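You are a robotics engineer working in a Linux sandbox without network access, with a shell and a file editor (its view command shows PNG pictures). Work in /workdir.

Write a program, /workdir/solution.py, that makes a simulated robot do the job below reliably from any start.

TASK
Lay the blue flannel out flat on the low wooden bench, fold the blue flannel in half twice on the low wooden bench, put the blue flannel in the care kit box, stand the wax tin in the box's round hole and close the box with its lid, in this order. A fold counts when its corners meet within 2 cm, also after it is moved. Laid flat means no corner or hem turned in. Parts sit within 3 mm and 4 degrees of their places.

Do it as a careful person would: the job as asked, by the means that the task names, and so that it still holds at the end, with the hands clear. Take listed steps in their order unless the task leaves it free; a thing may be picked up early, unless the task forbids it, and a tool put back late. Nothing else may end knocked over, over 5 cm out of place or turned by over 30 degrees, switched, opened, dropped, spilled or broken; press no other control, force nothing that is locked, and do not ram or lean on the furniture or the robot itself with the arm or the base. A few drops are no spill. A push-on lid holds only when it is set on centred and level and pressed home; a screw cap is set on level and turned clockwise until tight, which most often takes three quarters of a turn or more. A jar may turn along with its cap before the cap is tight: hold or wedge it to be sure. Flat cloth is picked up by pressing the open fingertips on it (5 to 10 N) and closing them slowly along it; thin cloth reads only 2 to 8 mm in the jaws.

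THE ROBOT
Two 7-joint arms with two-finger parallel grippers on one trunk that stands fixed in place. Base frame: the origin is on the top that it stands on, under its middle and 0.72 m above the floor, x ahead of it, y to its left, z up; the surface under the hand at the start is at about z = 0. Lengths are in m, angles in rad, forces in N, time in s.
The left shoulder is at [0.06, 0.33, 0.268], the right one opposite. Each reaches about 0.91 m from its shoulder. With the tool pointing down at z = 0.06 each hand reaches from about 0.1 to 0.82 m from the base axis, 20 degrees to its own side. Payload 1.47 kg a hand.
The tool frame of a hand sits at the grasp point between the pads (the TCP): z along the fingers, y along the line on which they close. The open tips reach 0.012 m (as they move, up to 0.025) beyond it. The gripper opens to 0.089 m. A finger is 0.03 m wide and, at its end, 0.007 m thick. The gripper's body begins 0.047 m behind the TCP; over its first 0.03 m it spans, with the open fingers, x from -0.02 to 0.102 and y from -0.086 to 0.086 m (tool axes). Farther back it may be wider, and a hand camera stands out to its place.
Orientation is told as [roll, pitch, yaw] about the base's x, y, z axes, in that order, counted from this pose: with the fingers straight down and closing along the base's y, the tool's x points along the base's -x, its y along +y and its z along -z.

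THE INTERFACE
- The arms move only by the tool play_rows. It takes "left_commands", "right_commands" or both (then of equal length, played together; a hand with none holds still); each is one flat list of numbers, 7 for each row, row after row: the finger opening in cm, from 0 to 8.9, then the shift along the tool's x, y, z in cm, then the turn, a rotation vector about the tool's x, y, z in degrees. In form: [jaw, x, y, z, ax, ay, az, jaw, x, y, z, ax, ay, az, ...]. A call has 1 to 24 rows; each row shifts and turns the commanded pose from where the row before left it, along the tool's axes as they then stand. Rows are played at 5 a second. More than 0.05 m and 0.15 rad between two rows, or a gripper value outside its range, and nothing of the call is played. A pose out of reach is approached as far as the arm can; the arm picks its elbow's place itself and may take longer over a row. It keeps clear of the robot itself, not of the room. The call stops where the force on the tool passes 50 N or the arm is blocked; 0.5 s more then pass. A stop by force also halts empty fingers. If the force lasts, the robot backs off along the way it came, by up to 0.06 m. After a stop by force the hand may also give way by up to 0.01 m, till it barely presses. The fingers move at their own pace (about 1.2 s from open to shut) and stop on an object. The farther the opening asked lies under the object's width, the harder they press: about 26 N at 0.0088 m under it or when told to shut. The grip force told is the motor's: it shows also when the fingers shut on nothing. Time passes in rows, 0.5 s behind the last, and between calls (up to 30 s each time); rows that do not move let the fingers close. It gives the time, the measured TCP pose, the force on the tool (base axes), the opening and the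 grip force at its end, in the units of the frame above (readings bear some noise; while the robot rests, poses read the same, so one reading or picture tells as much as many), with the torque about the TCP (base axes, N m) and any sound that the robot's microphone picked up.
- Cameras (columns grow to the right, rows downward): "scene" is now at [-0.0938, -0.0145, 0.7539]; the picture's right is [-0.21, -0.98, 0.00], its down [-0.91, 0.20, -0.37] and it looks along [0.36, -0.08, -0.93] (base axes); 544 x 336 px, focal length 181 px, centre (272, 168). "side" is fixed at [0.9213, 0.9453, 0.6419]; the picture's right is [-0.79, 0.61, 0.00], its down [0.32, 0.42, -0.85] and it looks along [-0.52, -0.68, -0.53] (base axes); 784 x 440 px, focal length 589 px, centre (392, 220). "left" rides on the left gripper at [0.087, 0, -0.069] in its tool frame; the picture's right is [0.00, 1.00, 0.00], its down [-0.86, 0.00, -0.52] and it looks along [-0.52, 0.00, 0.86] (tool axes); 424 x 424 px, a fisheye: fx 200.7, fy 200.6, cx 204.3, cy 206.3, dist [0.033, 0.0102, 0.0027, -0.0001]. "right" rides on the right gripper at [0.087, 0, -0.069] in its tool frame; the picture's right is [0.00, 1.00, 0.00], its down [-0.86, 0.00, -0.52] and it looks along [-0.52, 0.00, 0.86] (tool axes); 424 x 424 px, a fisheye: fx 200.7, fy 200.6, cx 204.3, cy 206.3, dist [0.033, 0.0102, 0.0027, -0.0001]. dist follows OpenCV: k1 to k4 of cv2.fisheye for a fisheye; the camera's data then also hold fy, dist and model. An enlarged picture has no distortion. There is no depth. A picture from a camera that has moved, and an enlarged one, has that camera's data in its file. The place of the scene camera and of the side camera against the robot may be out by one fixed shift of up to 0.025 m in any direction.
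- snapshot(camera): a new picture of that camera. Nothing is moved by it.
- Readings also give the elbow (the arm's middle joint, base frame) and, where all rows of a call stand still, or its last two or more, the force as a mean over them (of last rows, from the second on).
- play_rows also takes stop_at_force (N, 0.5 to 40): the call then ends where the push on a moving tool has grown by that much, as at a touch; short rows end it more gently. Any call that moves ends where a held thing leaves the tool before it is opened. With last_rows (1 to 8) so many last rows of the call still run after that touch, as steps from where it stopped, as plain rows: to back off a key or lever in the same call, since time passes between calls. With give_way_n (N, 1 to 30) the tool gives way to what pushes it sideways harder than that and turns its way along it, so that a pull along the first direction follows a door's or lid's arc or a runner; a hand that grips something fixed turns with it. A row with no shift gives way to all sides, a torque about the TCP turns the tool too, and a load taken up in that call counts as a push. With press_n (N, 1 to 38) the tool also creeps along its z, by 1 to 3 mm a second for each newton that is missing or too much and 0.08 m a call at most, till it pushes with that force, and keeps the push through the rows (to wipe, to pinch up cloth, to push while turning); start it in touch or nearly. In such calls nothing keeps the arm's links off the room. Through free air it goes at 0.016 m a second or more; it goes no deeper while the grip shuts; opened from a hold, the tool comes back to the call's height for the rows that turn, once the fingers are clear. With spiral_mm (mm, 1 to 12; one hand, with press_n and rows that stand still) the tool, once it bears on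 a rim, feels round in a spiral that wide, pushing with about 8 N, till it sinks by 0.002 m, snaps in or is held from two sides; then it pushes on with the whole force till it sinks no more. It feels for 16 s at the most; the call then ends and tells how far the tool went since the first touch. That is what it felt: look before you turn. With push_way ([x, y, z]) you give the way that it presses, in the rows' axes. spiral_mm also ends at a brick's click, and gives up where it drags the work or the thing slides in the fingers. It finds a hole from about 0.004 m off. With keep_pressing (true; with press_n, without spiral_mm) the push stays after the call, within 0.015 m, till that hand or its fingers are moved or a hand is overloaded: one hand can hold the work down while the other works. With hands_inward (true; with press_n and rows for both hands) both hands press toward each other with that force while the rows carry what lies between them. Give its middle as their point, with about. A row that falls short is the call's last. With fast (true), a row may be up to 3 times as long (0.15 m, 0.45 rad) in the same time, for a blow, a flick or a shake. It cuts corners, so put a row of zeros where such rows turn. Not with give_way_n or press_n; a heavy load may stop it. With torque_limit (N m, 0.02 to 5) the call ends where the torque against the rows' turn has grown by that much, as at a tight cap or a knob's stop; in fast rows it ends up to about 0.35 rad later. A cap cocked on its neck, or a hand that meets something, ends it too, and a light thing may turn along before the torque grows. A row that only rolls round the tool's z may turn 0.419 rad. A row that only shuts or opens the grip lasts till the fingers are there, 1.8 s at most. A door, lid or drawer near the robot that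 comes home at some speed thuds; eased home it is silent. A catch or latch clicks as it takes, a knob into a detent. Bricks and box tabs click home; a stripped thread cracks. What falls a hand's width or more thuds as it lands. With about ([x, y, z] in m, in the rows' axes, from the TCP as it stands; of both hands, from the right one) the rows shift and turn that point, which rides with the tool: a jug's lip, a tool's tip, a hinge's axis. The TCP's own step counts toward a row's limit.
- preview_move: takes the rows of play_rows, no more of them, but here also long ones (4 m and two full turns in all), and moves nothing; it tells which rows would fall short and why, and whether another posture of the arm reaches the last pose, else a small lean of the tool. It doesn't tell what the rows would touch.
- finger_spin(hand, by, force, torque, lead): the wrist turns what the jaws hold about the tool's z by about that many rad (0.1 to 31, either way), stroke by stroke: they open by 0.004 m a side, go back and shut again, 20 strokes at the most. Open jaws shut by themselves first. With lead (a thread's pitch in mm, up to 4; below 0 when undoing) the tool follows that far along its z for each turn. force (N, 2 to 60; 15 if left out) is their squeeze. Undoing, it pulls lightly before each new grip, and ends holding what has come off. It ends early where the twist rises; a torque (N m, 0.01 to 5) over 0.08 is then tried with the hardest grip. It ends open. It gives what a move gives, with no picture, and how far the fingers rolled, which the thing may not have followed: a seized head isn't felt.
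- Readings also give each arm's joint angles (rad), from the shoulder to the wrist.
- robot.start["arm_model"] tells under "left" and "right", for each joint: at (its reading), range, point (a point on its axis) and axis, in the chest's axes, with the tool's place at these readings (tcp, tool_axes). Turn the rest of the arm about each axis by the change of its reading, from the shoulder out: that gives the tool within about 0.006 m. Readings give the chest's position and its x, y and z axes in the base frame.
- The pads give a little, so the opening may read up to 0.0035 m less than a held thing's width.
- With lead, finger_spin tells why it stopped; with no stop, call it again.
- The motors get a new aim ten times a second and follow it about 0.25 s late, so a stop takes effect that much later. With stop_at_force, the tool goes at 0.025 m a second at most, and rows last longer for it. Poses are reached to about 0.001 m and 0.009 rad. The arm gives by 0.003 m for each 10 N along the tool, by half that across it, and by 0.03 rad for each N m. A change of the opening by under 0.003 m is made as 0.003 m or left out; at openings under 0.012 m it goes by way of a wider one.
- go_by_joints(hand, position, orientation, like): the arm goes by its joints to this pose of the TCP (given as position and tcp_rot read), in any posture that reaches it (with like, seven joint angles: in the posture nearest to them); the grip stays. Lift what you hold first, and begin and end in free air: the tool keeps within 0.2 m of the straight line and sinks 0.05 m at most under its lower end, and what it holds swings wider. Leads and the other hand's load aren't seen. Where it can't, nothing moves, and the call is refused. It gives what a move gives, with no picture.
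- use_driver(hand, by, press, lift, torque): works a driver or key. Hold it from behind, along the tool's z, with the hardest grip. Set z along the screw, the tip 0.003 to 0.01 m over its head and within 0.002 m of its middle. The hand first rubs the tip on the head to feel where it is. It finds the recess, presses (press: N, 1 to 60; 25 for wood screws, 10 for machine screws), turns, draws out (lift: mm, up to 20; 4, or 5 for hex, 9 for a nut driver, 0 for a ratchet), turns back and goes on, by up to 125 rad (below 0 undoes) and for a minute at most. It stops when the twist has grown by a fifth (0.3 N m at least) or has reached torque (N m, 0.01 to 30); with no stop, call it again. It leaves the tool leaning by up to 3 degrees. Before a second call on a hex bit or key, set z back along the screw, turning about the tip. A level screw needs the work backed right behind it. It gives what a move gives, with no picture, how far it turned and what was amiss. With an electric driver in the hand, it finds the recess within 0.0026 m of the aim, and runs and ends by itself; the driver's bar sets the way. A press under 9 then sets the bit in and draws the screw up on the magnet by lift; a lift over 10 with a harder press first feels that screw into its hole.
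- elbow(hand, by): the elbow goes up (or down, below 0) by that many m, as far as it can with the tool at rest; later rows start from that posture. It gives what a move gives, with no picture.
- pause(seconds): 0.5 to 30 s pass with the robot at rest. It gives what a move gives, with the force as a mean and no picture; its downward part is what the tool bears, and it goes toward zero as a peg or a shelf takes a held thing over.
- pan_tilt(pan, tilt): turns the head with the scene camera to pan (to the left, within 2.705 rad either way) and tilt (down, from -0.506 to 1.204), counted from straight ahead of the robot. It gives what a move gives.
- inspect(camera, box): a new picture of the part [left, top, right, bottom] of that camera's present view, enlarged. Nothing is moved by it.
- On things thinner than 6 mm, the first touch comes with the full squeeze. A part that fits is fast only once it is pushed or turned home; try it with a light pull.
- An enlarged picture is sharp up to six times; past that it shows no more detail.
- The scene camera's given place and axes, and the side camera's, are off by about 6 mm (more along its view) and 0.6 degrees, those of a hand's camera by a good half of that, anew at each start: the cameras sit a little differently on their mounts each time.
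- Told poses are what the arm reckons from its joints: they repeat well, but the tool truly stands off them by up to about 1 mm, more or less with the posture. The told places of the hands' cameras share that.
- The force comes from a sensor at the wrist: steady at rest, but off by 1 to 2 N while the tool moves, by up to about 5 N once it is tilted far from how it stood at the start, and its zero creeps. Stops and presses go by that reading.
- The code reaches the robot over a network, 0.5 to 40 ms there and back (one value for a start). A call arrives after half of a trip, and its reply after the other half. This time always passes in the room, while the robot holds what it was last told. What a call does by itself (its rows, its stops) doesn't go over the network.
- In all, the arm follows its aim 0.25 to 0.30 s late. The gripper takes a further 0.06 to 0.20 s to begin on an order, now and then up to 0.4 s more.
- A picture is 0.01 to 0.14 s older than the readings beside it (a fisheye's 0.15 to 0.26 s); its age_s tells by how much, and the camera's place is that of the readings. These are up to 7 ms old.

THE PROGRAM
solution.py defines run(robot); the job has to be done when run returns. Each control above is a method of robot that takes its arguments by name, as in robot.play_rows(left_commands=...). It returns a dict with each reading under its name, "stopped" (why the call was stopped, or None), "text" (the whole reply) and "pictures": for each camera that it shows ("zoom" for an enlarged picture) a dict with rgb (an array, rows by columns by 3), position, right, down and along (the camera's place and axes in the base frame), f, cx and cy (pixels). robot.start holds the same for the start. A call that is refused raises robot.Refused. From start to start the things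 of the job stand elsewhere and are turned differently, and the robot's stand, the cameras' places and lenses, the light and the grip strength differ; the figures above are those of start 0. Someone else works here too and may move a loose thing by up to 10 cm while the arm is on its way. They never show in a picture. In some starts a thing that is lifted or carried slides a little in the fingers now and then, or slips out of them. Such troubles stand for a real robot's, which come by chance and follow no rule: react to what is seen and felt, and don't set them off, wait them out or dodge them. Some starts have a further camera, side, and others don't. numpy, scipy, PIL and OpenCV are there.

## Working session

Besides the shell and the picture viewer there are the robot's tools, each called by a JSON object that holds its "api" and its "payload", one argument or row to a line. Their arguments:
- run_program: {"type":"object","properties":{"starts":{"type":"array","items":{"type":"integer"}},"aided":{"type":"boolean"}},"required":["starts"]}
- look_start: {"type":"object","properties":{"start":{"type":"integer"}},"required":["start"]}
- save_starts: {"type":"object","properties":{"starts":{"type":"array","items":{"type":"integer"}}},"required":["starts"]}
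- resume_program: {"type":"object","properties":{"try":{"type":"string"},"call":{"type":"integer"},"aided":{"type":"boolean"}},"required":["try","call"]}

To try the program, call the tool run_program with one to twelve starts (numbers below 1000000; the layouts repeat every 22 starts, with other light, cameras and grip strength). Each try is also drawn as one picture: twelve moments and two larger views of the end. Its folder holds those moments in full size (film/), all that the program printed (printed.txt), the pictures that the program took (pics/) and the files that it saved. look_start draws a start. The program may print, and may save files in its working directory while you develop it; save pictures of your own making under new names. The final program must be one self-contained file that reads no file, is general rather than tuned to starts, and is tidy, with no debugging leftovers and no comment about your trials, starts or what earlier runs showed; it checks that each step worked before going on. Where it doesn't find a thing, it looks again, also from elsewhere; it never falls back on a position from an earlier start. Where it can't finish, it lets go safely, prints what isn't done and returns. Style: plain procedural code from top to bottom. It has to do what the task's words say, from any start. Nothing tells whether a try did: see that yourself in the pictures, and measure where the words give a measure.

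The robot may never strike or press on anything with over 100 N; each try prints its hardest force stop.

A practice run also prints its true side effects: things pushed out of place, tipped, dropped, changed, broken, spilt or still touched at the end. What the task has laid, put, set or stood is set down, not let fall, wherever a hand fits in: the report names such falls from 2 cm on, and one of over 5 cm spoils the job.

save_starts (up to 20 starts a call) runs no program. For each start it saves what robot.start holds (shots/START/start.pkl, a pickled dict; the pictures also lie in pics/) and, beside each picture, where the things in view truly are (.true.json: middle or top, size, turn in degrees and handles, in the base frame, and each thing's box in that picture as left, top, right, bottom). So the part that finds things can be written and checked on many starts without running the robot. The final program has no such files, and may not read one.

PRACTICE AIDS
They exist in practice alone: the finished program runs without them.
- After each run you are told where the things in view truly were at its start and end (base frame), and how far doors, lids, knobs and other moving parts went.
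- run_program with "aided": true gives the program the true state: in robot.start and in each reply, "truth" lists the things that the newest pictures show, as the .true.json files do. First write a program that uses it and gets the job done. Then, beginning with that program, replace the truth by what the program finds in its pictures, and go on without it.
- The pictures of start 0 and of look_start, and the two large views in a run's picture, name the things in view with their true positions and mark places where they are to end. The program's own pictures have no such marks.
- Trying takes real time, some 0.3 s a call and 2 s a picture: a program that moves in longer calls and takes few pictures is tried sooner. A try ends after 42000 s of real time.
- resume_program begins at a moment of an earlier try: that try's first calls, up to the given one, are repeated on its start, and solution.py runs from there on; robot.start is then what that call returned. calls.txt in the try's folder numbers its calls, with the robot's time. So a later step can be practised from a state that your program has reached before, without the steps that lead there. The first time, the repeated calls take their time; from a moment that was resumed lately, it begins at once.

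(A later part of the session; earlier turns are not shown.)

```bash
cd /workdir && cat src/clothact.py
```

```text
# ---------------------------------------------------------------- gripping the flannel

def come_down(grips):
    """From above onto the flannel, ready to stop at anything hard."""
    must(move({hand: changed(grip, z=0.05) for hand, grip in grips.items()}, jaw_step=0.02))
    must(move(grips, step=0.01, stop_at_force=12))


def squeeze(tracks, press):
    """Presses the open fingertips on the cloth and shuts them along it."""
    come_down({hand: track[0] for hand, track in tracks.items()})
    play({hand: track[:1] * 2 + track for hand, track in tracks.items()}, press_n=press)
    for _ in range(2):
        if min(ROBOT[hand + "_grasp_force"] for hand in tracks) < 15:
            call("pause", seconds=0.6)
    note_bite(tracks)


def pinch(grips):
    squeeze({hand: list(np.linspace(grip, changed(grip, jaw=0), 5)) for hand, grip in grips.items()}, 7)


def with_opening(p, jaw):
    """The pose with another opening and the fingertips as high as before: wide open, the fingers reach less far."""
    return np.r_[p[:3] + tool_axes(p)[:, 2] * np.interp(jaw, (0.04, 0.06, 0.075, OPEN), (0, 0.004, 0.008, 0.013)), p[3:6], jaw]


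def gather(grips, hem_hand):
    """Pushes both layers up into a ridge between the fingertips, the crease's end first, and then takes that ridge by its top."""
    tracks = {}
    for hand, grip in grips.items():
        jaws = list(np.linspace(grip[6], 0.028, 7))
        jaws = jaws[:1] * 5 + jaws + jaws[-1:] if hand == hem_hand else jaws[:1] * 3 + jaws + jaws[-1:] * 3
        tracks[hand] = [with_opening(grip, jaw) for jaw in jaws]
    come_down({hand: track[0] for hand, track in tracks.items()})
    play(tracks, press_n=7)
    must(move({hand: [changed(grip, z=0.016, jaw=jaw) for jaw in (0.028, 0)] for hand, grip in grips.items()}, rest=2))
    note_bite(tracks)


def scoop(hand, grip, inward):
    """One finger holds the layers down while the other pushes their edge up against it."""
    jaws = list(np.arange(grip[6], 0.0125, -0.005)) + [0.0, 0.0]
    shut = [0.0] + [grip[6] - max(jaw, 0.007) for jaw in jaws[:-1]]
    squeeze({hand: [changed(grip, xy=grip[:2] + inward * by / 2, jaw=jaw) for jaw, by in zip(jaws, shut)]}, 8)


def let_go(hands, opening=0.04):
    """Opens the fingers while they press lightly, which flattens what they held, and draws the hands up."""
    play({hand: [measured(hand)] * 3 + list(np.linspace(measured(hand), changed(measured(hand), jaw=opening), 4)[1:]) for hand in hands}, press_n=3)
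    must(move({hand: [changed(measured(hand), z=0.035), leaned(hand, changed(measured(hand), z=0.1, toward=(0, 0)))] for hand in hands}, step=[0.015, 0.04]))


def free_hands():
    """Sets down whatever the hands hold, opens them and raises them."""
    for hand in HANDS:
        if holds(hand):
            move({hand: changed(measured(hand), z=0.007)}, step=0.02, stop_at_force=5)
    for hand in HANDS:
        p = changed(measured(hand), jaw=max(JAW[hand], width(hand) + 0.02))
        if p[2] < 0.09:
            move({hand: p}, rest=2)
            move({hand: leaned(hand, changed(p, z=0.12, toward=(0, 0)))}, step=0.02, stop_at_force=20)


# ---------------------------------------------------------------- laying the flannel flat
# A corner has its point, its two hems, and a side: which of them leads to the corner that the other hand takes.

def spun(vectors, turn):
    return np.asarray(vectors) @ np.array([heading(turn), left_of(heading(turn))])


def carried(p, pivot, to, turn):
    """A pose after the flannel has been turned about the pivot and brought with it to another place."""
    return np.r_[to + spun(p[:2] - pivot, turn), p[2], p[3] + turn, spun(p[4:6], turn), p[6]]


def carried_corner(corner, to):
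    """A gripped corner as it lies when the hand has gone on to another pose."""
    grip, turn = corner["grip"], to[3] - corner["grip"][3]
    return dict(corner, grip=to, point=to[:2] + spun(corner["point"] - grip[:2], turn), hems=spun(corner["hems"], turn))


def with_grip(corner, bite=0.0):
    """The corner with a grip across its hem, one finger just off the cloth."""
    hem = corner["hems"][corner["side"]]
    inward = left_of(hem) * (1 - 2 * corner["side"])
    return dict(corner, grip=pose(corner["point"] + 0.013 * hem + (V["inset"] + bite / 2) * inward, 0.007, angle_of(hem), 0.04 + bite))


def dragged(hand, corner, anchor):
    """The hand's pose when it has dragged a gripped corner away from the anchor."""
    end = drag_end(hand, anchor, corner["grip"][:2])
    return pose(end, 0.02, corner["grip"][3] + wrap(angle_of(anchor - end) - angle_of(corner["hems"].sum(0))), 0)


def spread_plan(corners, first, held):
    """The paths of both hands till the flannel lies at the work place, or None. The first hand brings its corner to held
    before the other takes its own."""
    trailing = 1 - 2 * corners["right"]["side"]
    centre, along = work_place(trailing)
    back = trailing * left_of(along)
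    line = centre - back * (SIDE / 2 - 0.012)
    taken = {**corners, first: carried_corner(corners[first], held)}
    across = unit(taken["left"]["grip"][:2] - taken["right"]["grip"][:2])
    paths = {}
    for hand, sign in zip(HANDS, (1, -1)):
        grip, hem = taken[hand]["grip"], taken[hand]["hems"][taken[hand]["side"]]
        yaw = grip[3] + wrap(angle_of(-sign * across) - angle_of(hem)) + wrap(angle_of(along) - angle_of(across))
        taking = [corners[hand]["grip"], held, held] if hand == first else [changed(grip, z=0.7), changed(grip, z=0.7), grip]
        paths[hand] = taking + [changed(grip, xy=grip[:2] - 0.008 * sign * across, z=0.12, jaw=0),
                                pose(line + 0.36 * back + 0.115 * sign * along, 0.275, yaw, 0), pose(line + 0.135 * sign * along, 0.01, yaw, 0)]
    paths = best_turns(paths)
    return paths and {"paths": paths, "centre": centre, "along": along, "back": back, "line": line}


def take_corner(hand, grip):
    """Tells whether the fingers got a sound bite."""
    travel({hand: changed(grip, z=0.1)})
    pinch({hand: grip})
    if 0.0018 < width(hand) < 0.012:
        return True
    let_go([hand], grip[6])
    return False


def first_corner(view, bite):
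    """Chooses two neighbouring corners. Returns the hand that takes the surer one, the corners, the plan, and whether the
    second has to be looked for again once the first has been pulled."""
    found, outline = corners_around("left", view["outline"])
    lid_gaps = point_gaps(outline, footprint("lid"))
    for doubt, a, b in neighbours(found, outline)[:6]:
        for corners in sorted(({"left": a, "right": b}, {"left": b, "right": a}), key=lambda c: -pair_room(c["left"]["point"], c["right"]["point"])):
            corners = {hand: with_grip(corner, bite) for hand, corner in corners.items()}
            room = {hand: min(finger_room(corner["grip"]) - 0.002, reach_room(hand, corner["point"]) + 0.05) for hand, corner in corners.items()}
            first = min(HANDS, key=lambda hand: corners[hand]["doubt"] + 100 * (room[hand] < 0) + 2 * (hand == "right")
                        + 8 * (np.linalg.norm(corners[hand]["point"] - outline[lid_gaps.argmin()]) < 0.12 and lid_gaps.min() < 0.012))
            grip, away = corners[first]["grip"], corners[first]["grip"][:2] - corners[other(first)]["grip"][:2]
            held = changed(grip, xy=grip[:2] + unit(away) * max(0.24 - np.linalg.norm(away), 0), z=0.03, jaw=0)
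            if room[first] < 0 or corners[first]["doubt"] > 6:
                continue
            if (lid_gaps.min() < 0.012 or room[other(first)] < 0 or corners[other(first)]["doubt"] > 3 or finger_room(held) < 0
                    or pair_room(corners["left"]["point"], corners["right"]["point"]) < -0.06):
                tail = lid_gaps.argmin() if lid_gaps.min() < 0.012 else np.linalg.norm(outline - grip[:2], axis=1).argmax()
                held = dragged(first, corners[first], outline[tail])
                moved = carried_corner(corners[first], held)
                hem = unit(moved["hems"].sum(0) + moved["hems"][moved["side"]])
                corners[other(first)] = with_grip({"point": moved["point"] + 0.28 * hem, "hems": np.array([-hem, -hem]), "side": 1 - moved["side"]})
            plan = spread_plan(corners, first, held)
            log("pair", doubt, first, corners, held, bool(plan))
            if plan:
                note_pair(corners, first, held)
                return first, corners, plan, np.linalg.norm(held[:2] - grip[:2]) > 0.002
    raise Trouble("no corner can be taken")


def second_corner(first, corner, near, bite):
    """Looks with the free hand for the neighbour of the corner that the first hand holds."""
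    hand = other(first)
    found, outline = corners_around(hand, rectangle(near, 0, (0.21, 0.21)))
    found = [c for c in found if 0.15 < np.linalg.norm(c["point"] - corner["point"]) < 0.32]
    for doubt, a, b in neighbours([dict(corner, doubt=0.0)] + found, outline):
        if doubt < 8 and ("grip" in a or "grip" in b):
            corners = {first: a, hand: with_grip(b, bite)} if "grip" in a else {first: b, hand: with_grip(a, bite)}
            plan = finger_room(corners[hand]["grip"]) > 0.002 and reach_room(hand, corners[hand]["point"]) > -0.05 and spread_plan(corners, first, corner["grip"])
            log("second", doubt, corners[hand], bool(plan))
            if plan:
                note_pair(corners, first, corner["grip"])
                return corners, plan
    raise Trouble("no second corner can be taken")


def trail(hand, end):
    """Lays what hangs from one hand out in a line, from above the anchor to the end."""
    must(move({hand: [leaned(hand, changed(end, xy=hanging_anchor(hand), z=0.3)), end]}, step=0.035))
    AT["flannel"] = (hanging_anchor(hand) + end[:2]) / 2


def hanging_anchor(hand):
    return work_place(-1)[0] + np.array([0.04, -0.17] if hand == "left" else [0.0, 0.19])


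def pull_taut(plan):
    """Moves the raised hands apart till the hem between them pulls; returns half their distance."""
    tops, along = {hand: path[4] for hand, path in plan["paths"].items()}, plan["along"]
    middle, pulls = (tops["left"][:2] + tops["right"][:2]) / 2, []
    for half in (0.11, 0.119, 0.125, 0.129, 0.132, 0.135, 0.1375, 0.14, 0.1425):
        must(move({hand: leaned(hand, changed(tops[hand], xy=middle + sign * along * half)) for hand, sign in zip(HANDS, (1, -1))}))
        pulls.append((np.array(ROBOT["right_wrist_force"]) - ROBOT["left_wrist_force"])[:2] @ along / 2)
        if pulls[-1] > min(pulls[0], 0.3) + 0.6:
            break
    log("span", 2 * half, np.round(pulls, 2))
    STAT.append("span%.0f" % (2000 * half))
    return half - 0.002 * (pulls[-1] > 2)


def lay_out(plan):
    """Lifts the flannel by the two corners held and lays it down, its lower hem grazing the bench so that it trails."""
    paths, along, back = plan["paths"], plan["along"], plan["back"]
    must(move({hand: path[3] for hand, path in paths.items()}, step=0.025))
    if not all(map(holds, HANDS)):
        raise Trouble("a corner slipped out of the fingers")
    half = pull_taut(plan)
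    spy("taut", np.r_[plan["line"] + 0.3 * back, 0.15], 0.32)
    must(move({hand: [leaned(hand, changed(paths[hand][5], xy=plan["line"] + back * behind + sign * along * half, z=z))
                      for behind, z in ((0.22, 0.237), (0.03, 0.022), (0, 0.007))] for hand, sign in zip(HANDS, (1, -1))}, step=0.03))
    let_go(HANDS)
    AT["flannel"] = plan["centre"]


def spread(view, bite):
    """Takes the flannel by two neighbouring corners and lays it out. Where one slips, the other is kept."""
    first, corners, plan, look_again = first_corner(view, bite)
    path = plan["paths"][first]
    corner, near = dict(corners[first], grip=path[0]), corners[other(first)]["point"]
    if not take_corner(first, path[0]):
        return False
    must(move({first: [changed(path[0], z=0.03, jaw=0), path[1]]}, step=0.025))
    for _ in range(4):
        if look_again:
            corners, plan = second_corner(first, carried_corner(corner, measured(first)), near, bite)
        hand, look_again = other(first), True
        corners = {first: corner, hand: dict(corners[hand], grip=plan["paths"][hand][2])}
        near = corners[hand]["point"]
        if not take_corner(hand, corners[hand]["grip"]):
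            bite = min(bite + 0.01, 0.02)
            continue
        try:
            lay_out(plan)
            return True
        except Trouble:
            STAT.append("slip")
            if holds("left") == holds("right"):
                raise
        first = "left" if holds("left") else "right"
        corner = corners[first]
        move({other(first): leaned(other(first), changed(measured(other(first)), z=max(measured(other(first))[2], 0.12), jaw=0.04))})
        travel({})
        end = dragged(first, carried_corner(corner, measured(first)), hanging_anchor(first))
        end[3] = within_turn(first, end[:2], end[3])
        trail(first, end)
        near = end[:2] + 0.26 * unit(hanging_anchor(first) - end[:2])
    raise Trouble("the flannel would not spread")


def shake_out(view):
    """Lifts the flannel by its top layer near a corner, so that its folds fall open, and lays it down in a line."""
    spots = view["points"][cv2.distanceTransform(view["mask"], cv2.DIST_L2, 3) > 18][::7, :2]
    gaps = np.array([point_gaps(spots, thing) for thing in things()])
    gaps[0] = np.abs(gaps[0] + WALL / 2)
    room = np.minimum(gaps.min(0) - 0.035, 0.75 - np.linalg.norm(spots - SHOULDER["left"], axis=1))
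    spot = spots[(np.linalg.norm(spots - view["centre"], axis=1) + 10 * np.minimum(room, 0)).argmax()]
    grip = best_turn("left", leaned("left", pose(spot, 0.01, angle_of(spot - view["centre"]), 0.036)))
    travel({"left": changed(grip, z=0.1)})
    pinch({"left": grip})
    if not holds("left"):
        raise Trouble("the fingers caught nothing")
    must(move({"left": leaned("left", changed(grip, z=0.2, jaw=0))}, step=0.03))
    anchor = hanging_anchor("left")
    end = drag_end("left", anchor, anchor)
    yaw = within_turn("left", end, grip[3])
    must(move({"left": leaned("left", pose((anchor + end) / 2, 0.41, yaw, 0))}, rest=4))
    trail("left", pose(end, 0.008, yaw, 0))
    let_go(["left"])


def stretch_hem(view):
    """Strokes the corners of the shortest hem outward under the shut fingertips."""
    corners = corners_of(view)
    lengths = side_lengths(corners)
    pairs = [max(((k, (k + 1) % 4), ((k + 1) % 4, k)), key=lambda p: pair_room(corners[p[0]], corners[p[1]])) for k in range(4)]
    for k in np.argsort(lengths):
        paths = {}
        for hand, (end, far) in zip(HANDS, (pairs[k], pairs[k][::-1])):
            diagonal = unit(corners[end] - corners.mean(0))
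            out = unit(diagonal + V["hemward"] * unit(corners[end] - corners[far]))
            start = corners[end] - 0.016 * diagonal
            strokes = [pose(start + s * out, 0.007, angle_of(out) + np.pi / 2, 0) for s in np.arange(0, 0.028 + 0.6 * (SIDE - lengths[k]), 0.002)]
            free = np.cumprod([finger_room(p) > 0.002 and reach_room(hand, p[:2]) > -0.06 for p in strokes]).sum()
            paths[hand] = [strokes[0], strokes[free - 1]] if free else None
        paths = all(paths.values()) and best_turns(paths)
        if paths:
            STAT.append("hem%.0f" % (1000 * lengths[k]))
            travel({hand: changed(path[0], z=0.08) for hand, path in paths.items()})
            come_down({hand: path[0] for hand, path in paths.items()})
            play({hand: [path[0]] * 3 + list(np.linspace(path[0], path[1], 7)) for hand, path in paths.items()}, press_n=V["stroke n"])
            must(move({hand: changed(measured(hand), z=0.1) for hand in HANDS}))
            return


# ---------------------------------------------------------------- folding the flannel

def tipped(p, way, angle):
    """The pose with the wrist tipped along way about the fingertips."""
    return pose_of(p[:3], Rot.from_rotvec(np.r_[left_of(way) * angle, 0]).as_matrix() @ tool_axes(p), p[3], p[6])


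def leave_crease(hands, way, ahead, rise):
    """Opens the fingers backward and draws the hands away forward, so that the crease lies down."""
    paths = {}
    for hand in hands:
        p = changed(measured(hand), jaw=0.016)
        closing = tool_axes(p)[:, 1]
        p[:3] -= 0.004 * closing * np.sign(closing[:2] @ way)
        away = changed(p, xy=p[:2] + ahead * way, z=p[2] + rise)
        paths[hand] = [p, away, changed(away, z=0.1)]
    must(move({hand: path[0] for hand, path in paths.items()}, rest=2))
    must(move({hand: path[1:] for hand, path in paths.items()}, step=[0.008, 0.03]))


def fold(grips, take, middle, way, landing):
    """Takes the flannel on the line of the fold, lifts it till both halves hang, and lays them down together around middle.
    landing: the poses on the way down, each as how far behind the crease's place, how high and how far tipped."""
    pivot, across = (grips["left"][:2] + grips["right"][:2]) / 2, grips["left"][:2] - grips["right"][:2]
    turn = wrap(angle_of(left_of(way)) - angle_of(across), np.pi)
    crease, paths = middle + way * (SIDE / 4 - 0.008), {}
    for hand, grip in grips.items():
        down = [tipped(changed(carried(grip, pivot, crease - behind * way, turn), z=z, jaw=0), way, tip) for behind, z, tip in landing]
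        top = changed(grip, z=down[0][2], jaw=0)
        paths[hand] = [grip, top, carried(top, pivot, (pivot + crease - landing[0][0] * way) / 2, turn / 2)] + down
    paths = best_turns(paths)
    if paths is None:
        raise Trouble("the hands have no room to fold")
    log("fold paths", paths, way_gap(paths["left"], paths["right"]))
    travel({hand: changed(path[0], z=0.1) for hand, path in paths.items()})
    take({hand: path[0] for hand, path in paths.items()})
    spy("fold pinched", np.r_[pivot, 0.02], 0.17)
    if min(map(width, HANDS)) < 0.0015:
        let_go(HANDS, grips["left"][6])
        raise Trouble("the fingers caught too little")
    AT["flannel"] = middle
    must(move({hand: path[1:4] for hand, path in paths.items()}, step=0.025, rest=2))
    note_bite(paths)
    spy("fold top", np.mean([path[3][:3] for path in paths.values()], 0) - [0, 0, 0.08], 0.2)
    must(move({hand: path[4:] for hand, path in paths.items()}, step=0.02))
    spy("fold landed", np.r_[middle, 0.01], 0.18)
    leave_crease(HANDS, way, 0.025, 0.006)


def fold_first(view):
    """Returns the way from the open hems to the crease."""
    corners = corners_of(view)
    mids = (corners + np.roll(corners, -1, 0)) / 2
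    k = max(range(4), key=lambda k: pair_room(mids[k], mids[k - 2]))
    along = unit(mids[k] - mids[k - 2])
    middle, way = strip_place(along)
    grips = {hand: pose(mid - sign * 0.012 * along, 0.007, angle_of(along), 0.045) for hand, mid, sign in zip(HANDS, (mids[k], mids[k - 2]), (1, -1))}
    fold(grips, pinch, middle, way, V["land1"])
    return way


def edge_toward(view, out):
    """The middle of the side of the folded flannel that faces about this way, on its very edge, and the side's normal."""
    corners = corners_of(view)
    sides = np.roll(corners, -1, 0) - corners
    k = cross(out, sides / side_lengths(corners)[:, None]).argmax()
    mid, out = corners[k] + sides[k] / 2, -left_of(unit(sides[k]))
    d = view["outline"] - mid
    near = (np.abs(cross(out, d)) < 0.02) & (np.abs(d @ out) < 0.04)
    return mid + out * np.median(d[near] @ out), out


def fold_second(view, first_way):
    """Folds the doubled flannel. The hands lean outward, so that the pads' outer corners bear on the crease and on the hems."""
    crease, hem = (edge_toward(view, sign * first_way)[0] for sign in (1, -1))
    hem_hand = "left" if hem[1] > crease[1] else "right"
    ends = {hem_hand: hem, other(hem_hand): crease}
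    across = unit(ends["left"] - ends["right"])
    way = -left_of(across)
    grips = {hand: pose(ends[hand] - 0.017 * sign * across, 0.012, angle_of(-sign * across), 0.08, 0.25 * sign * across) for hand, sign in zip(HANDS, (1, -1))}
    fold(grips, lambda grips: gather(grips, hem_hand), (crease + hem) / 2 - 0.01 * way, way, V["land2"])
    return way


def into_box(view, first_way, second_way):
    """Takes the folded flannel by its last crease and draws it low over the box's near wall onto the felt."""
    crease, out = edge_toward(view, second_way)
    aside = -np.sign(left_of(out) @ first_way) * 0.015
    point, forward = crease + aside * left_of(out), heading(AT["box"][2])
    felt = AT["box"][:2] - 0.035 * left_of(forward)
    forward *= np.sign(forward @ (felt - point))
    grip = pose(point - (V["inside"] - 0.01) / 2 * out, 0.01, angle_of(out) + np.pi / 2, V["inside"] + 0.01, 0.07 * out)
    held = changed(grip, xy=point - 0.02 * out, z=0.04, jaw=0, toward=(0, 0))
    yaw = grip[3] + wrap(angle_of(forward) - angle_of(out))
    over = [leaned("left", pose(felt + aside * left_of(forward) + ahead * forward, z, yaw, 0))
            for ahead, z in ((-0.17, 0.035), (-0.135, 0.07), (-0.07, 0.07), (0.01, 0.05), (0.055, 0.016))]
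    path = best_turn("left", [grip, held] + over)
    travel({"left": changed(path[0], z=0.1)})
    scoop("left", path[0], -out)
    must(move({"left": path[1]}, step=0.015, rest=2))
    note_bite(["left"])
    spy("scoop lifted", np.r_[point - 0.04 * out, 0.02], 0.12)
    if not holds("left"):
        raise Trouble("the fingers caught nothing")
    AT["flannel"] = felt
    must(move({"left": path[2:]}, step=0.02))
    note_bite(["left"])
    spy("box landed", np.r_[felt, 0.03], 0.16)
    leave_crease(["left"], forward, 0.02, 0.025)


def lies_in_box(view):
    felt = placed(AT["box"], [0, -0.035, 0])
    return inside(rectangle(felt, AT["box"][2], (0.2, 0.2)), view["outline"]) > -0.003


def pack_flannel():
    """Looks at the flannel and does the next thing that it needs, till it lies in the box, folded twice."""
    folds, ways, hems, loose, bite, expected = -1, [None, None], 0.0, True, 0.0, -1
    while ROBOT["clock"] < V["limit"]:
        try:
            view = see_flannel((0.39, 0.39, 0.33, 0.26)[expected + 1])
            shown = folds_shown(view)
            folds = expected = shown if shown is not None and shown <= folds + 1 else -1
            cloth_stat(shown, view)
            if folds == 0:
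                hems, loose, expected = 0.0, False, 1
                ways[0] = fold_first(view)
            elif folds == 1:
                expected = 2
                ways[1] = fold_second(view, ways[0])
            elif folds == 2:
                locate("box")
                if lies_in_box(view):
                    return
                into_box(view, *ways)
            elif view["area"] > 0.8 * SIDE**2 and squarely(view) and side_lengths(corners_of(view)).sum() > hems + 0.004:
                hems = side_lengths(corners_of(view)).sum()
                stretch_hem(view)
            elif (not loose and view["area"] < 0.62 * SIDE**2) or point_gaps(view["outline"], footprint("box")).min() < -0.02:
                hems, loose = 0.0, True
                STAT.append("shake")
                shake_out(view)
            else:
                hems, loose = 0.0, False
                loose = not spread(view, bite)
                bite = min(bite + 0.01, 0.02) if loose else 0.0
        except Trouble as trouble:
            note_trouble(trouble)
            free_hands()
            find_things(sweep(0))
    raise Trouble("the flannel would not lie as it should")
```

```bash
cd /workdir && cat src/rigidact.py src/clothvis.py
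```

```text
# ---------------------------------------------------------------- handling the tin and the lid

def grasp(grip, least, most):
    """Comes down on a thing, shuts the left hand on it and checks its width."""
    must(move({"left": changed(grip, z=grip[2] + 0.03)}))
    must(move({"left": grip}, step=0.01, stop_at_force=8))
    must(move({"left": changed(grip, jaw=0)}, rest=2))
    note_bite(["left"])
    if not least < width("left") < most:
        raise Trouble("the fingers missed")


def seat(goal):
    """Lowers what the left hand holds to the goal, feeling for the way in if it meets an edge. Returns how far it stays above."""
    must(move({"left": changed(goal, z=goal[2] + 0.014)}, step=0.02, rest=1))
    move({"left": changed(goal, z=goal[2] - 0.004)}, step=0.002, stop_at_force=4)
    STAT.append("touch%.1f" % (1000 * (measured("left")[2] - goal[2])))
    if measured("left")[2] > goal[2] + 0.002:
        play({"left": [measured("left")] * 3}, press_n=8, spiral_mm=5)
        STAT.append("spiral%.1f" % (1000 * (measured("left")[2] - goal[2])))
    return measured("left")[2] - goal[2]


def release():
    p = changed(measured("left"), jaw=width("left") + 0.022)
    must(move({"left": p}, rest=2))
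    must(move({"left": leaned("left", changed(p, z=max(p[2] + 0.05, 0.1), toward=(0, 0)))}, step=0.02))


def height_at(xy, about, yaw, press):
    """Presses on a top with the shut fingertips and tells how high it is."""
    p = leaned("left", pose(xy, about, yaw, 0))
    travel({"left": changed(p, z=about + 0.06)})
    must(move({"left": changed(p, z=about + 0.016)}, step=0.01, jaw_step=0.02, rest=1))
    move({"left": changed(p, z=about - 0.008)}, step=0.002, stop_at_force=3)
    top = measured("left")[2]
    if press:
        play({"left": [measured("left")] * 8}, press_n=press)
        top = min(top, measured("left")[2] + 0.0003 * press)
    STAT.append("top%.1f" % (1000 * top))
    must(move({"left": changed(p, z=about + 0.06, jaw=0.02)}, step=0.02))
    return top


def see_round(fit, pic, place):
    """Measures the tin's top or the hole in an enlarged picture."""
    TAG[0] = "round"
    return fit([enlarged(pic, placed(place, circle_edges(0.045)[0]))], place)


def hole_place():
    centre = placed(AT["box"], HOLE)
    return np.r_[centre[:2], 0, centre[2], 0, 0]


def place_tin():
    """Tells whether the tin stands in the hole; if not, carries it there, low over the bench."""
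    end_yaw = best_turn("left", pose(AT["box"], 0.1, AT["box"][2] + np.pi / 2, 0), 2 * np.pi)[3]
    locate("box", end_yaw)
    hole, outward = hole_place(), left_of(heading(AT["box"][2]))
    end_yaw += wrap(angle_of(outward) - end_yaw)
    boxed = point_gaps(AT["tin"][:2], footprint("box")) < 0.03
    yaw = end_yaw if boxed else within_turn("left", AT["tin"][:2], end_yaw + wrap(angle_of(-AT["tin"][:2]) - end_yaw))
    pic = locate("tin", yaw)
    boxed, top = point_gaps(AT["tin"][:2], footprint("box")) < 0, TIN_TOP
    tin, share = see_round(fit_tin, pic, AT["tin"] + [0, 0, 0, FLOOR * boxed, 0, 0])
    check("tin", tin, share)
    tin = tin if share > 0.5 else AT["tin"]
    if boxed:
        top = height_at(tin, TIN_TOP + FLOOR, end_yaw, 0)
        STAT.append("tin off%.1f" % (1000 * np.linalg.norm(tin[:2] - hole[:2])))
        if top < TIN_TOP + FLOOR + 0.0018 and np.linalg.norm(tin[:2] - hole[:2]) < 0.005:
            return True
    grip = pose(tin, top - 0.018, yaw, 0.078)
    must(move({"left": changed(grip, z=0.08)}))
    grasp(grip, 0.046, 0.056)
    ready = pose(hole[:2] + 0.087 * outward, 0.03, end_yaw, 0)
    if boxed:
        path = [changed(grip, z=0.075, jaw=0), changed(ready, z=0.075)]
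    else:
        along = heading(AT["box"][2]) * np.clip((tin[:2] - ready[:2]) @ heading(AT["box"][2]), -0.19, 0.19)
        path = [changed(grip, z=0.035, jaw=0), changed(ready, xy=ready[:2] + along)]
    AT["tin"][:2] = (tin[:2] + ready[:2]) / 2
    must(move({"left": path + [ready]}, step=0.03, rest=1))
    AT["tin"][:2] = ready[:2]
    TAG[0] = "tin held"
    hole, share = see_round(fit_hole, picture("left"), hole)
    log("hole", hole, share, hole_place())
    if share < 0.6:
        raise Trouble("the hole is not where it was")
    goal = leaned("left", pose(hole, TIN_TOP + FLOOR - 0.018, end_yaw, 0))
    must(move({"left": [changed(ready, z=0.072), changed(goal, z=0.072)]}, step=0.025))
    AT["tin"][:2] = hole[:2]
    seat(goal)
    release()
    return False


def lid_turns():
    """The hand's yaws at the lid and at the box, with the lid's short side along the hand's x."""
    options = []
    for k, m in product(range(-4, 3), range(-4, 3)):
        path = [pose(AT["lid"], 0.1, AT["lid"][2] + k * np.pi, 0), pose(AT["box"], 0.1, AT["box"][2] + m * np.pi, 0)]
        options.append((10 * min(wrist_room("left", path), 0.9) - abs(path[1][3] - path[0][3]), path[0][3], path[1][3]))
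    return max(options)[1:]


def see_lid():
    """Measures the lid from two places, with its height and its tilt. Returns the hand's yaw at the lid."""
    pic = locate("lid", lid_turns()[0])
    TAG[0] = "lid close"
    yaw = lid_turns()[0]
    near = look_from("left", leaned("left", pose(AT["lid"], AT["lid"][3] + 0.11, yaw, OPEN)))
    lid, share = fit_lid([pic, near], AT["lid"], np.eye(6))
    check("lid", lid, share)
    if share < 0.5:
        raise Trouble("the lid is not where it was")
    AT["lid"] = lid
    return lid_turns()[0]


def place_lid():
    """Tells whether the lid sits on the box; if not, sets it on, or else down in front of the box for a new start."""
    if point_gaps(AT["lid"][:2], footprint("box")) > 0.05:
        locate("box", lid_turns()[1])
    yaw, lid = see_lid(), AT["lid"].copy()
    end_yaw, on_bench = lid_turns()[1], lid[3] < LID_TOP + 0.005
    STAT.append("lid z%.1f t%.1f" % (1000 * lid[3], np.degrees(np.hypot(*lid[4:]))))
    if abs(lid[3] - LID_SEATED) < 0.008 and np.hypot(*lid[4:]) < 0.05:
        spot = lid[:2] + 0.04 * unit(SHOULDER["left"] - lid[:2])
        if height_at(spot, LID_SEATED, angle_of(lid[:2] - spot) - np.pi / 2, 12) < LID_SEATED + 0.0018:
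            return True
    grip = leaned("left", pose(placed(lid, [0, 0, 0.005]), max(lid[3], LID_TOP) + 0.005 if not on_bench else LID_TOP + 0.005, yaw, 0.06))
    must(move({"left": changed(grip, z=grip[2] + 0.06)}))
    grasp(grip, 0.012, 0.028)
    toward = heading(AT["box"][2]) * np.sign(heading(AT["box"][2]) @ AT["box"][:2])
    ready = pose(AT["box"][:2] - 0.27 * toward, 0.035, end_yaw, 0)
    goal = leaned("left", pose(AT["box"], LID_SEATED + 0.005, end_yaw, 0))
    if on_bench:
        AT["lid"][:2] = (lid[:2] + ready[:2]) / 2
        must(move({"left": [changed(grip, z=0.035, jaw=0), ready]}, step=0.025, turn=0.08, rest=1))
        AT["lid"][:3] = [*ready[:2], end_yaw]
        TAG[0] = "lid held"
        pic, hand = picture("left"), measured("left")
        held, share = fit_lid([pic], np.r_[hand[:2], hand[3], hand[2] - 0.005, 0, 0], np.vstack([np.r_[heading(hand[3]), 0, 0, 0, 0], np.eye(6)[2:5]]))
        check("lid", held, share)
        off = held[:2] - hand[:2]
        STAT.append("held x%.1f z%.1f a%.1f s%.2f" % (off @ heading(hand[3]) * 1000, (held[3] - hand[2] + 0.005) * 1000, np.degrees(held[2] - hand[3]), share))
        if share < 0.75 or held[3] < hand[2] - 0.009 or np.linalg.norm(off) > 0.005:
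            raise Trouble("the lid has slid in the fingers")
        goal = changed(goal, xy=goal[:2] - off, yaw=end_yaw - held[2] + hand[3])
        must(move({"left": [changed(ready, z=0.09), changed(goal, z=0.09)]}, step=0.03))
        if seat(goal) < 0.0035:
            AT["lid"] = np.r_[AT["box"][:3], LID_SEATED, 0, 0]
            release()
            return False
    must(move({"left": [changed(measured("left"), z=0.095), changed(ready, z=0.095), ready]}, step=0.025))
    AT["lid"] = np.r_[ready[:2], end_yaw, LID_TOP, 0, 0]
    free_hands()
    return False


def persist(step, what):
    """Repeats a step till it finds its work done."""
    for _ in range(V["tries"]):
        try:
            if step():
                return
        except Trouble as trouble:
            note_trouble(trouble)
            free_hands()
    raise Trouble(what)

# ---------------------------------------------------------------- seeing the flannel

def tints(image):
    """Logarithms of green to red and of blue to green: colour, whatever the brightness."""
    image = cv2.GaussianBlur(image, (0, 0), 0.8) + 3
    return np.log(image[..., 1] / image[..., 0]), np.log(image[..., 2] / image[..., 1])


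def cloth_mask(image, valid, least_blue):
    """The flannel in a top view: the bluish patch that holds the most plain blue."""
    green, blue = tints(image)
    core = valid & (blue > 0.03) & (green + blue > 0.15) & (image[..., 2] > 25)
    loose = (valid & (blue > least_blue) & (green + blue > -0.12)).astype(np.uint8)
    count, labels = cv2.connectedComponents(cv2.morphologyEx(loose, cv2.MORPH_OPEN, np.ones((2, 2))) & loose, connectivity=4)
    votes = np.bincount(labels[core], minlength=count)
    votes[0] = 0
    if votes.max() < 300:
        return np.zeros_like(loose)
    mask = cv2.dilate((labels == votes.argmax()).astype(np.uint8), np.ones((3, 3))) & loose
    outlines = cv2.findContours(mask, cv2.RETR_EXTERNAL, cv2.CHAIN_APPROX_NONE)[0]
    return cv2.drawContours(np.zeros_like(mask), [max(outlines, key=cv2.contourArea)], -1, 1, cv2.FILLED)


def outline_of(mask, points):
    """The outline of a mask in the base frame, counter-clockwise, a point every millimetre."""
    cells = max(cv2.findContours(mask, cv2.RETR_EXTERNAL, cv2.CHAIN_APPROX_NONE)[0], key=len)[:, 0]
    line = gaussian_filter1d(points[cells[:, 1], cells[:, 0], :2], 1.0, axis=0, mode="wrap")
    if cross(line, np.roll(line, -1, 0)).sum() < 0:
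        line = line[::-1]
    line = np.vstack([line, line[:1]])
    run = np.r_[0, np.cumsum(np.linalg.norm(np.diff(line, axis=0), axis=1))]
    at = np.arange(0, run[-1], 0.001)
    return np.stack([np.interp(at, run, line[:, 0]), np.interp(at, run, line[:, 1])], 1)


def cross(a, b):
    return a[..., 0] * b[..., 1] - a[..., 1] * b[..., 0]


def unit(v):
    return np.asarray(v, float) / (np.linalg.norm(v) + 1e-12)


def fit_line(points):
    """Middle, direction (from the first point to the last) and scatter of a run of points."""
    middle = points.mean(0)
    _, spread, axes = np.linalg.svd(points - middle, full_matrices=False)
    return middle, axes[0] * np.sign(axes[0] @ (points[-1] - points[0])), spread[1] / np.sqrt(len(points))


def meet(p, d, q, e):
    return p + d * cross(q - p, e) / (cross(d, e) + 1e-12)


def cloth_view(pic, centre, half=0.3, z=0.002):
    """What one picture shows of the flannel, or None."""
    image, valid, points = top_view(pic, centre, half, z)
    least_blue = -0.13
    if "box" in AT:
        least_blue = np.where(point_gaps(points[..., :2], footprint("box")) < 0.004, 0.06, least_blue)
    mask = cloth_mask(image, valid, least_blue)
    if mask.sum() < 3000:
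        return None
    rim = cv2.erode(valid.astype(np.uint8), np.ones((7, 7)), borderValue=0) == 0
    return {"pic": pic, "z": z, "image": image, "mask": mask, "points": points, "rim": rim, "outline": outline_of(mask, points),
            "whole": not (mask.astype(bool) & rim).any(), "area": mask.sum() * 1e-6, "centre": points[mask > 0][:, :2].mean(0)}


def sample(view, grid, xy):
    cells = np.round((np.asarray(xy) - view["points"][0, 0, :2]) / 0.001).astype(int).clip(0, len(grid) - 1)
    return grid[cells[..., 0], cells[..., 1]]


def tips_of(view):
    """The pointed places of the outline, each with the two hems that leave it, counter-clockwise first."""
    line = view["outline"]
    back, ahead = line - np.roll(line, 9, 0), np.roll(line, -9, 0) - line
    turn = np.arctan2(cross(back, ahead), (back * ahead).sum(1))
    tips = []
    for k in np.flatnonzero((turn > 0.65) & (turn == maximum_filter1d(turn, 17, mode="wrap"))):
        if sample(view, view["rim"], line[k]):
            continue
        sides = []
        for way in (1, -1):
            middle, direction, _ = fit_line(line[(k + way * np.arange(3, 17)) % len(line)])
            straight = 16
            for length in range(20, 64, 4):
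                longer = fit_line(line[(k + way * np.arange(3, length + 1)) % len(line)])
                if longer[2] > 0.0006:
                    break
                straight = length
                if length <= 32:
                    middle, direction, _ = longer
            sides.append((middle, direction, straight))
        (p, d, run_d), (q, e, run_e) = sides
        point, angle = meet(p, d, q, e), np.degrees(np.arccos(np.clip(d @ e, -1, 1)))
        blunt = np.linalg.norm(point - line[k])
        doubt = max(abs(angle - 88) - 12, 0) / 15 + max(blunt - 0.002, 0) * 500 + (60 - max(run_d, run_e)) / 20 + max(36 - min(run_d, run_e), 0) / 20
        tips.append({"point": point if blunt < 0.008 else line[k], "hems": np.array([d, e]), "doubt": doubt, "eye": frame(view["pic"])[0]})
    return tips


def crossing(eyes, points):
    """Where the rays from these eyes through these points of the bench meet, and by how much they miss each other."""
    ways = np.c_[points, np.full(len(points), 0.002)] - eyes
    ways /= np.linalg.norm(ways, axis=1)[:, None]
    across = np.eye(3) - ways[:, :, None] * ways[:, None]
    point = np.linalg.solve(across.sum(0) + np.diag([0, 0, 1e-4]), np.einsum("kij,kj->i", across, eyes))
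    return point, np.linalg.norm(np.einsum("kij,kj->ki", across, point - eyes), axis=1).max()


def likely_corners(views):
    """The tips that several views show, the least doubtful first: a true corner lies on the bench, square and with straight
    hems, and the end of a fold doesn't."""
    groups = []
    for tip in sorted((tip for view in views for tip in tips_of(view)), key=lambda tip: tip["doubt"]):
        for group in groups:
            if (np.linalg.norm(group[0]["point"] - tip["point"]) < 0.012 and unit(group[0]["hems"].sum(0)) @ unit(tip["hems"].sum(0)) > 0.7
                    and not any(np.allclose(known["eye"], tip["eye"]) for known in group)):
                group.append(tip)
                break
        else:
            groups.append([tip])
    corners = []
    for group in (group for group in groups if len(group) > 1):
        every = {key: np.array([tip[key] for tip in group]) for key in group[0]}
        point, miss = crossing(every["eye"], every["point"])
        doubt = np.median(every["doubt"]) + min(max(point[2] - 0.0035, 0) * 300, 3) + max(miss - 0.001, 0) * 700 + 0.7 * (len(views) - len(group))
        corners.append({"point": point[:2], "hems": np.array([unit(hem) for hem in np.median(every["hems"], 0)]), "doubt": doubt})
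    return sorted(corners, key=lambda corner: corner["doubt"])


def neighbours(corners, outline):
    """Pairs of corners that one hem may join, the likeliest first; each corner's side tells which of its hems that is."""
    line = gaussian_filter1d(outline, 4.0, axis=0, mode="wrap")
    run = np.cumsum(np.linalg.norm(line - np.roll(line, 1, 0), axis=1))
    gaps = [np.linalg.norm(line - corner["point"], axis=1) for corner in corners]
    pairs = []
    for (a, from_a), (b, from_b) in permutations(zip(corners, gaps), 2):
        length = (run[from_b.argmin()] - run[from_a.argmin()]) % run[-1] + max(from_a.min(), from_b.min())
        doubt = a["doubt"] + b["doubt"] + max(length - 0.31, 0) * 60 + max(0.2 - length, 0) * 25
        pairs.append((doubt, dict(a, side=0), dict(b, side=1)))
    return sorted(pairs, key=lambda pair: pair[0])


def corners_of(view):
    """The four corners of a flannel that lies squarely, counter-clockwise, each from the two edges next to it."""
    line = view["outline"]
    rough = cv2.boxPoints(cv2.minAreaRect((line * 1000).astype(np.float32))).astype(float) / 1000
    if cross(rough[1] - rough[0], rough[2] - rough[1]) < 0:
        rough = rough[::-1]
    corners = []
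    for k in range(4):
        ways = [unit(rough[(k + 1) % 4] - rough[k]), unit(rough[k - 1] - rough[k])]
        edges = []
        for way, inward in (ways, ways[::-1]):
            along, inside = (line - rough[k]) @ way, (line - rough[k]) @ inward
            near = (along > 0.018) & (along < 0.07) & (inside < np.minimum(0.8 * along, 0.035))
            edges.append(fit_line(line[near])[:2] if near.sum() > 15 else (rough[k], way))
        point = meet(*edges[0], *edges[1])
        corners.append(point if np.linalg.norm(point - rough[k]) < 0.05 else rough[k])
    return np.array(corners)


def side_lengths(corners):
    return np.linalg.norm(np.roll(corners, -1, 0) - corners, axis=1)


def squarely(view):
    """Whether the outline has four corners and not much besides."""
    corners = corners_of(view)
    gaps = np.linalg.norm(view["outline"][:, None] - corners, axis=-1).min(0)
    return gaps.max() < 0.012 and inside(corners, view["outline"]) > -0.032


def folds_shown(view):
    """How many neat folds the outline tells of: 0 where the flannel lies flat, None where it is neither flat nor neatly folded."""
    corners = corners_of(view)
    sides, share = np.sort(side_lengths(corners)), view["area"] / SIDE**2
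    short, long = np.sort(cv2.minAreaRect((view["outline"] * 1000).astype(np.float32))[1]) / 1000
    gap = np.linalg.norm(view["outline"][:, None] - corners, axis=-1).min(0).max()
    log("shape", "share %.3f" % share, sides, "rect %.3f %.3f gap %.4f" % (short, long, gap))
    if share > 0.965 and sides[0] > 0.288 and gap < 0.006:
        return 0
    if 0.47 < share and short < 0.159 and 0.288 < sides[2] and long < 0.312 and gap < 0.01:
        return 1
    if 0.235 < share and long < 0.166 and gap < 0.012:
        return 2
    return None
```

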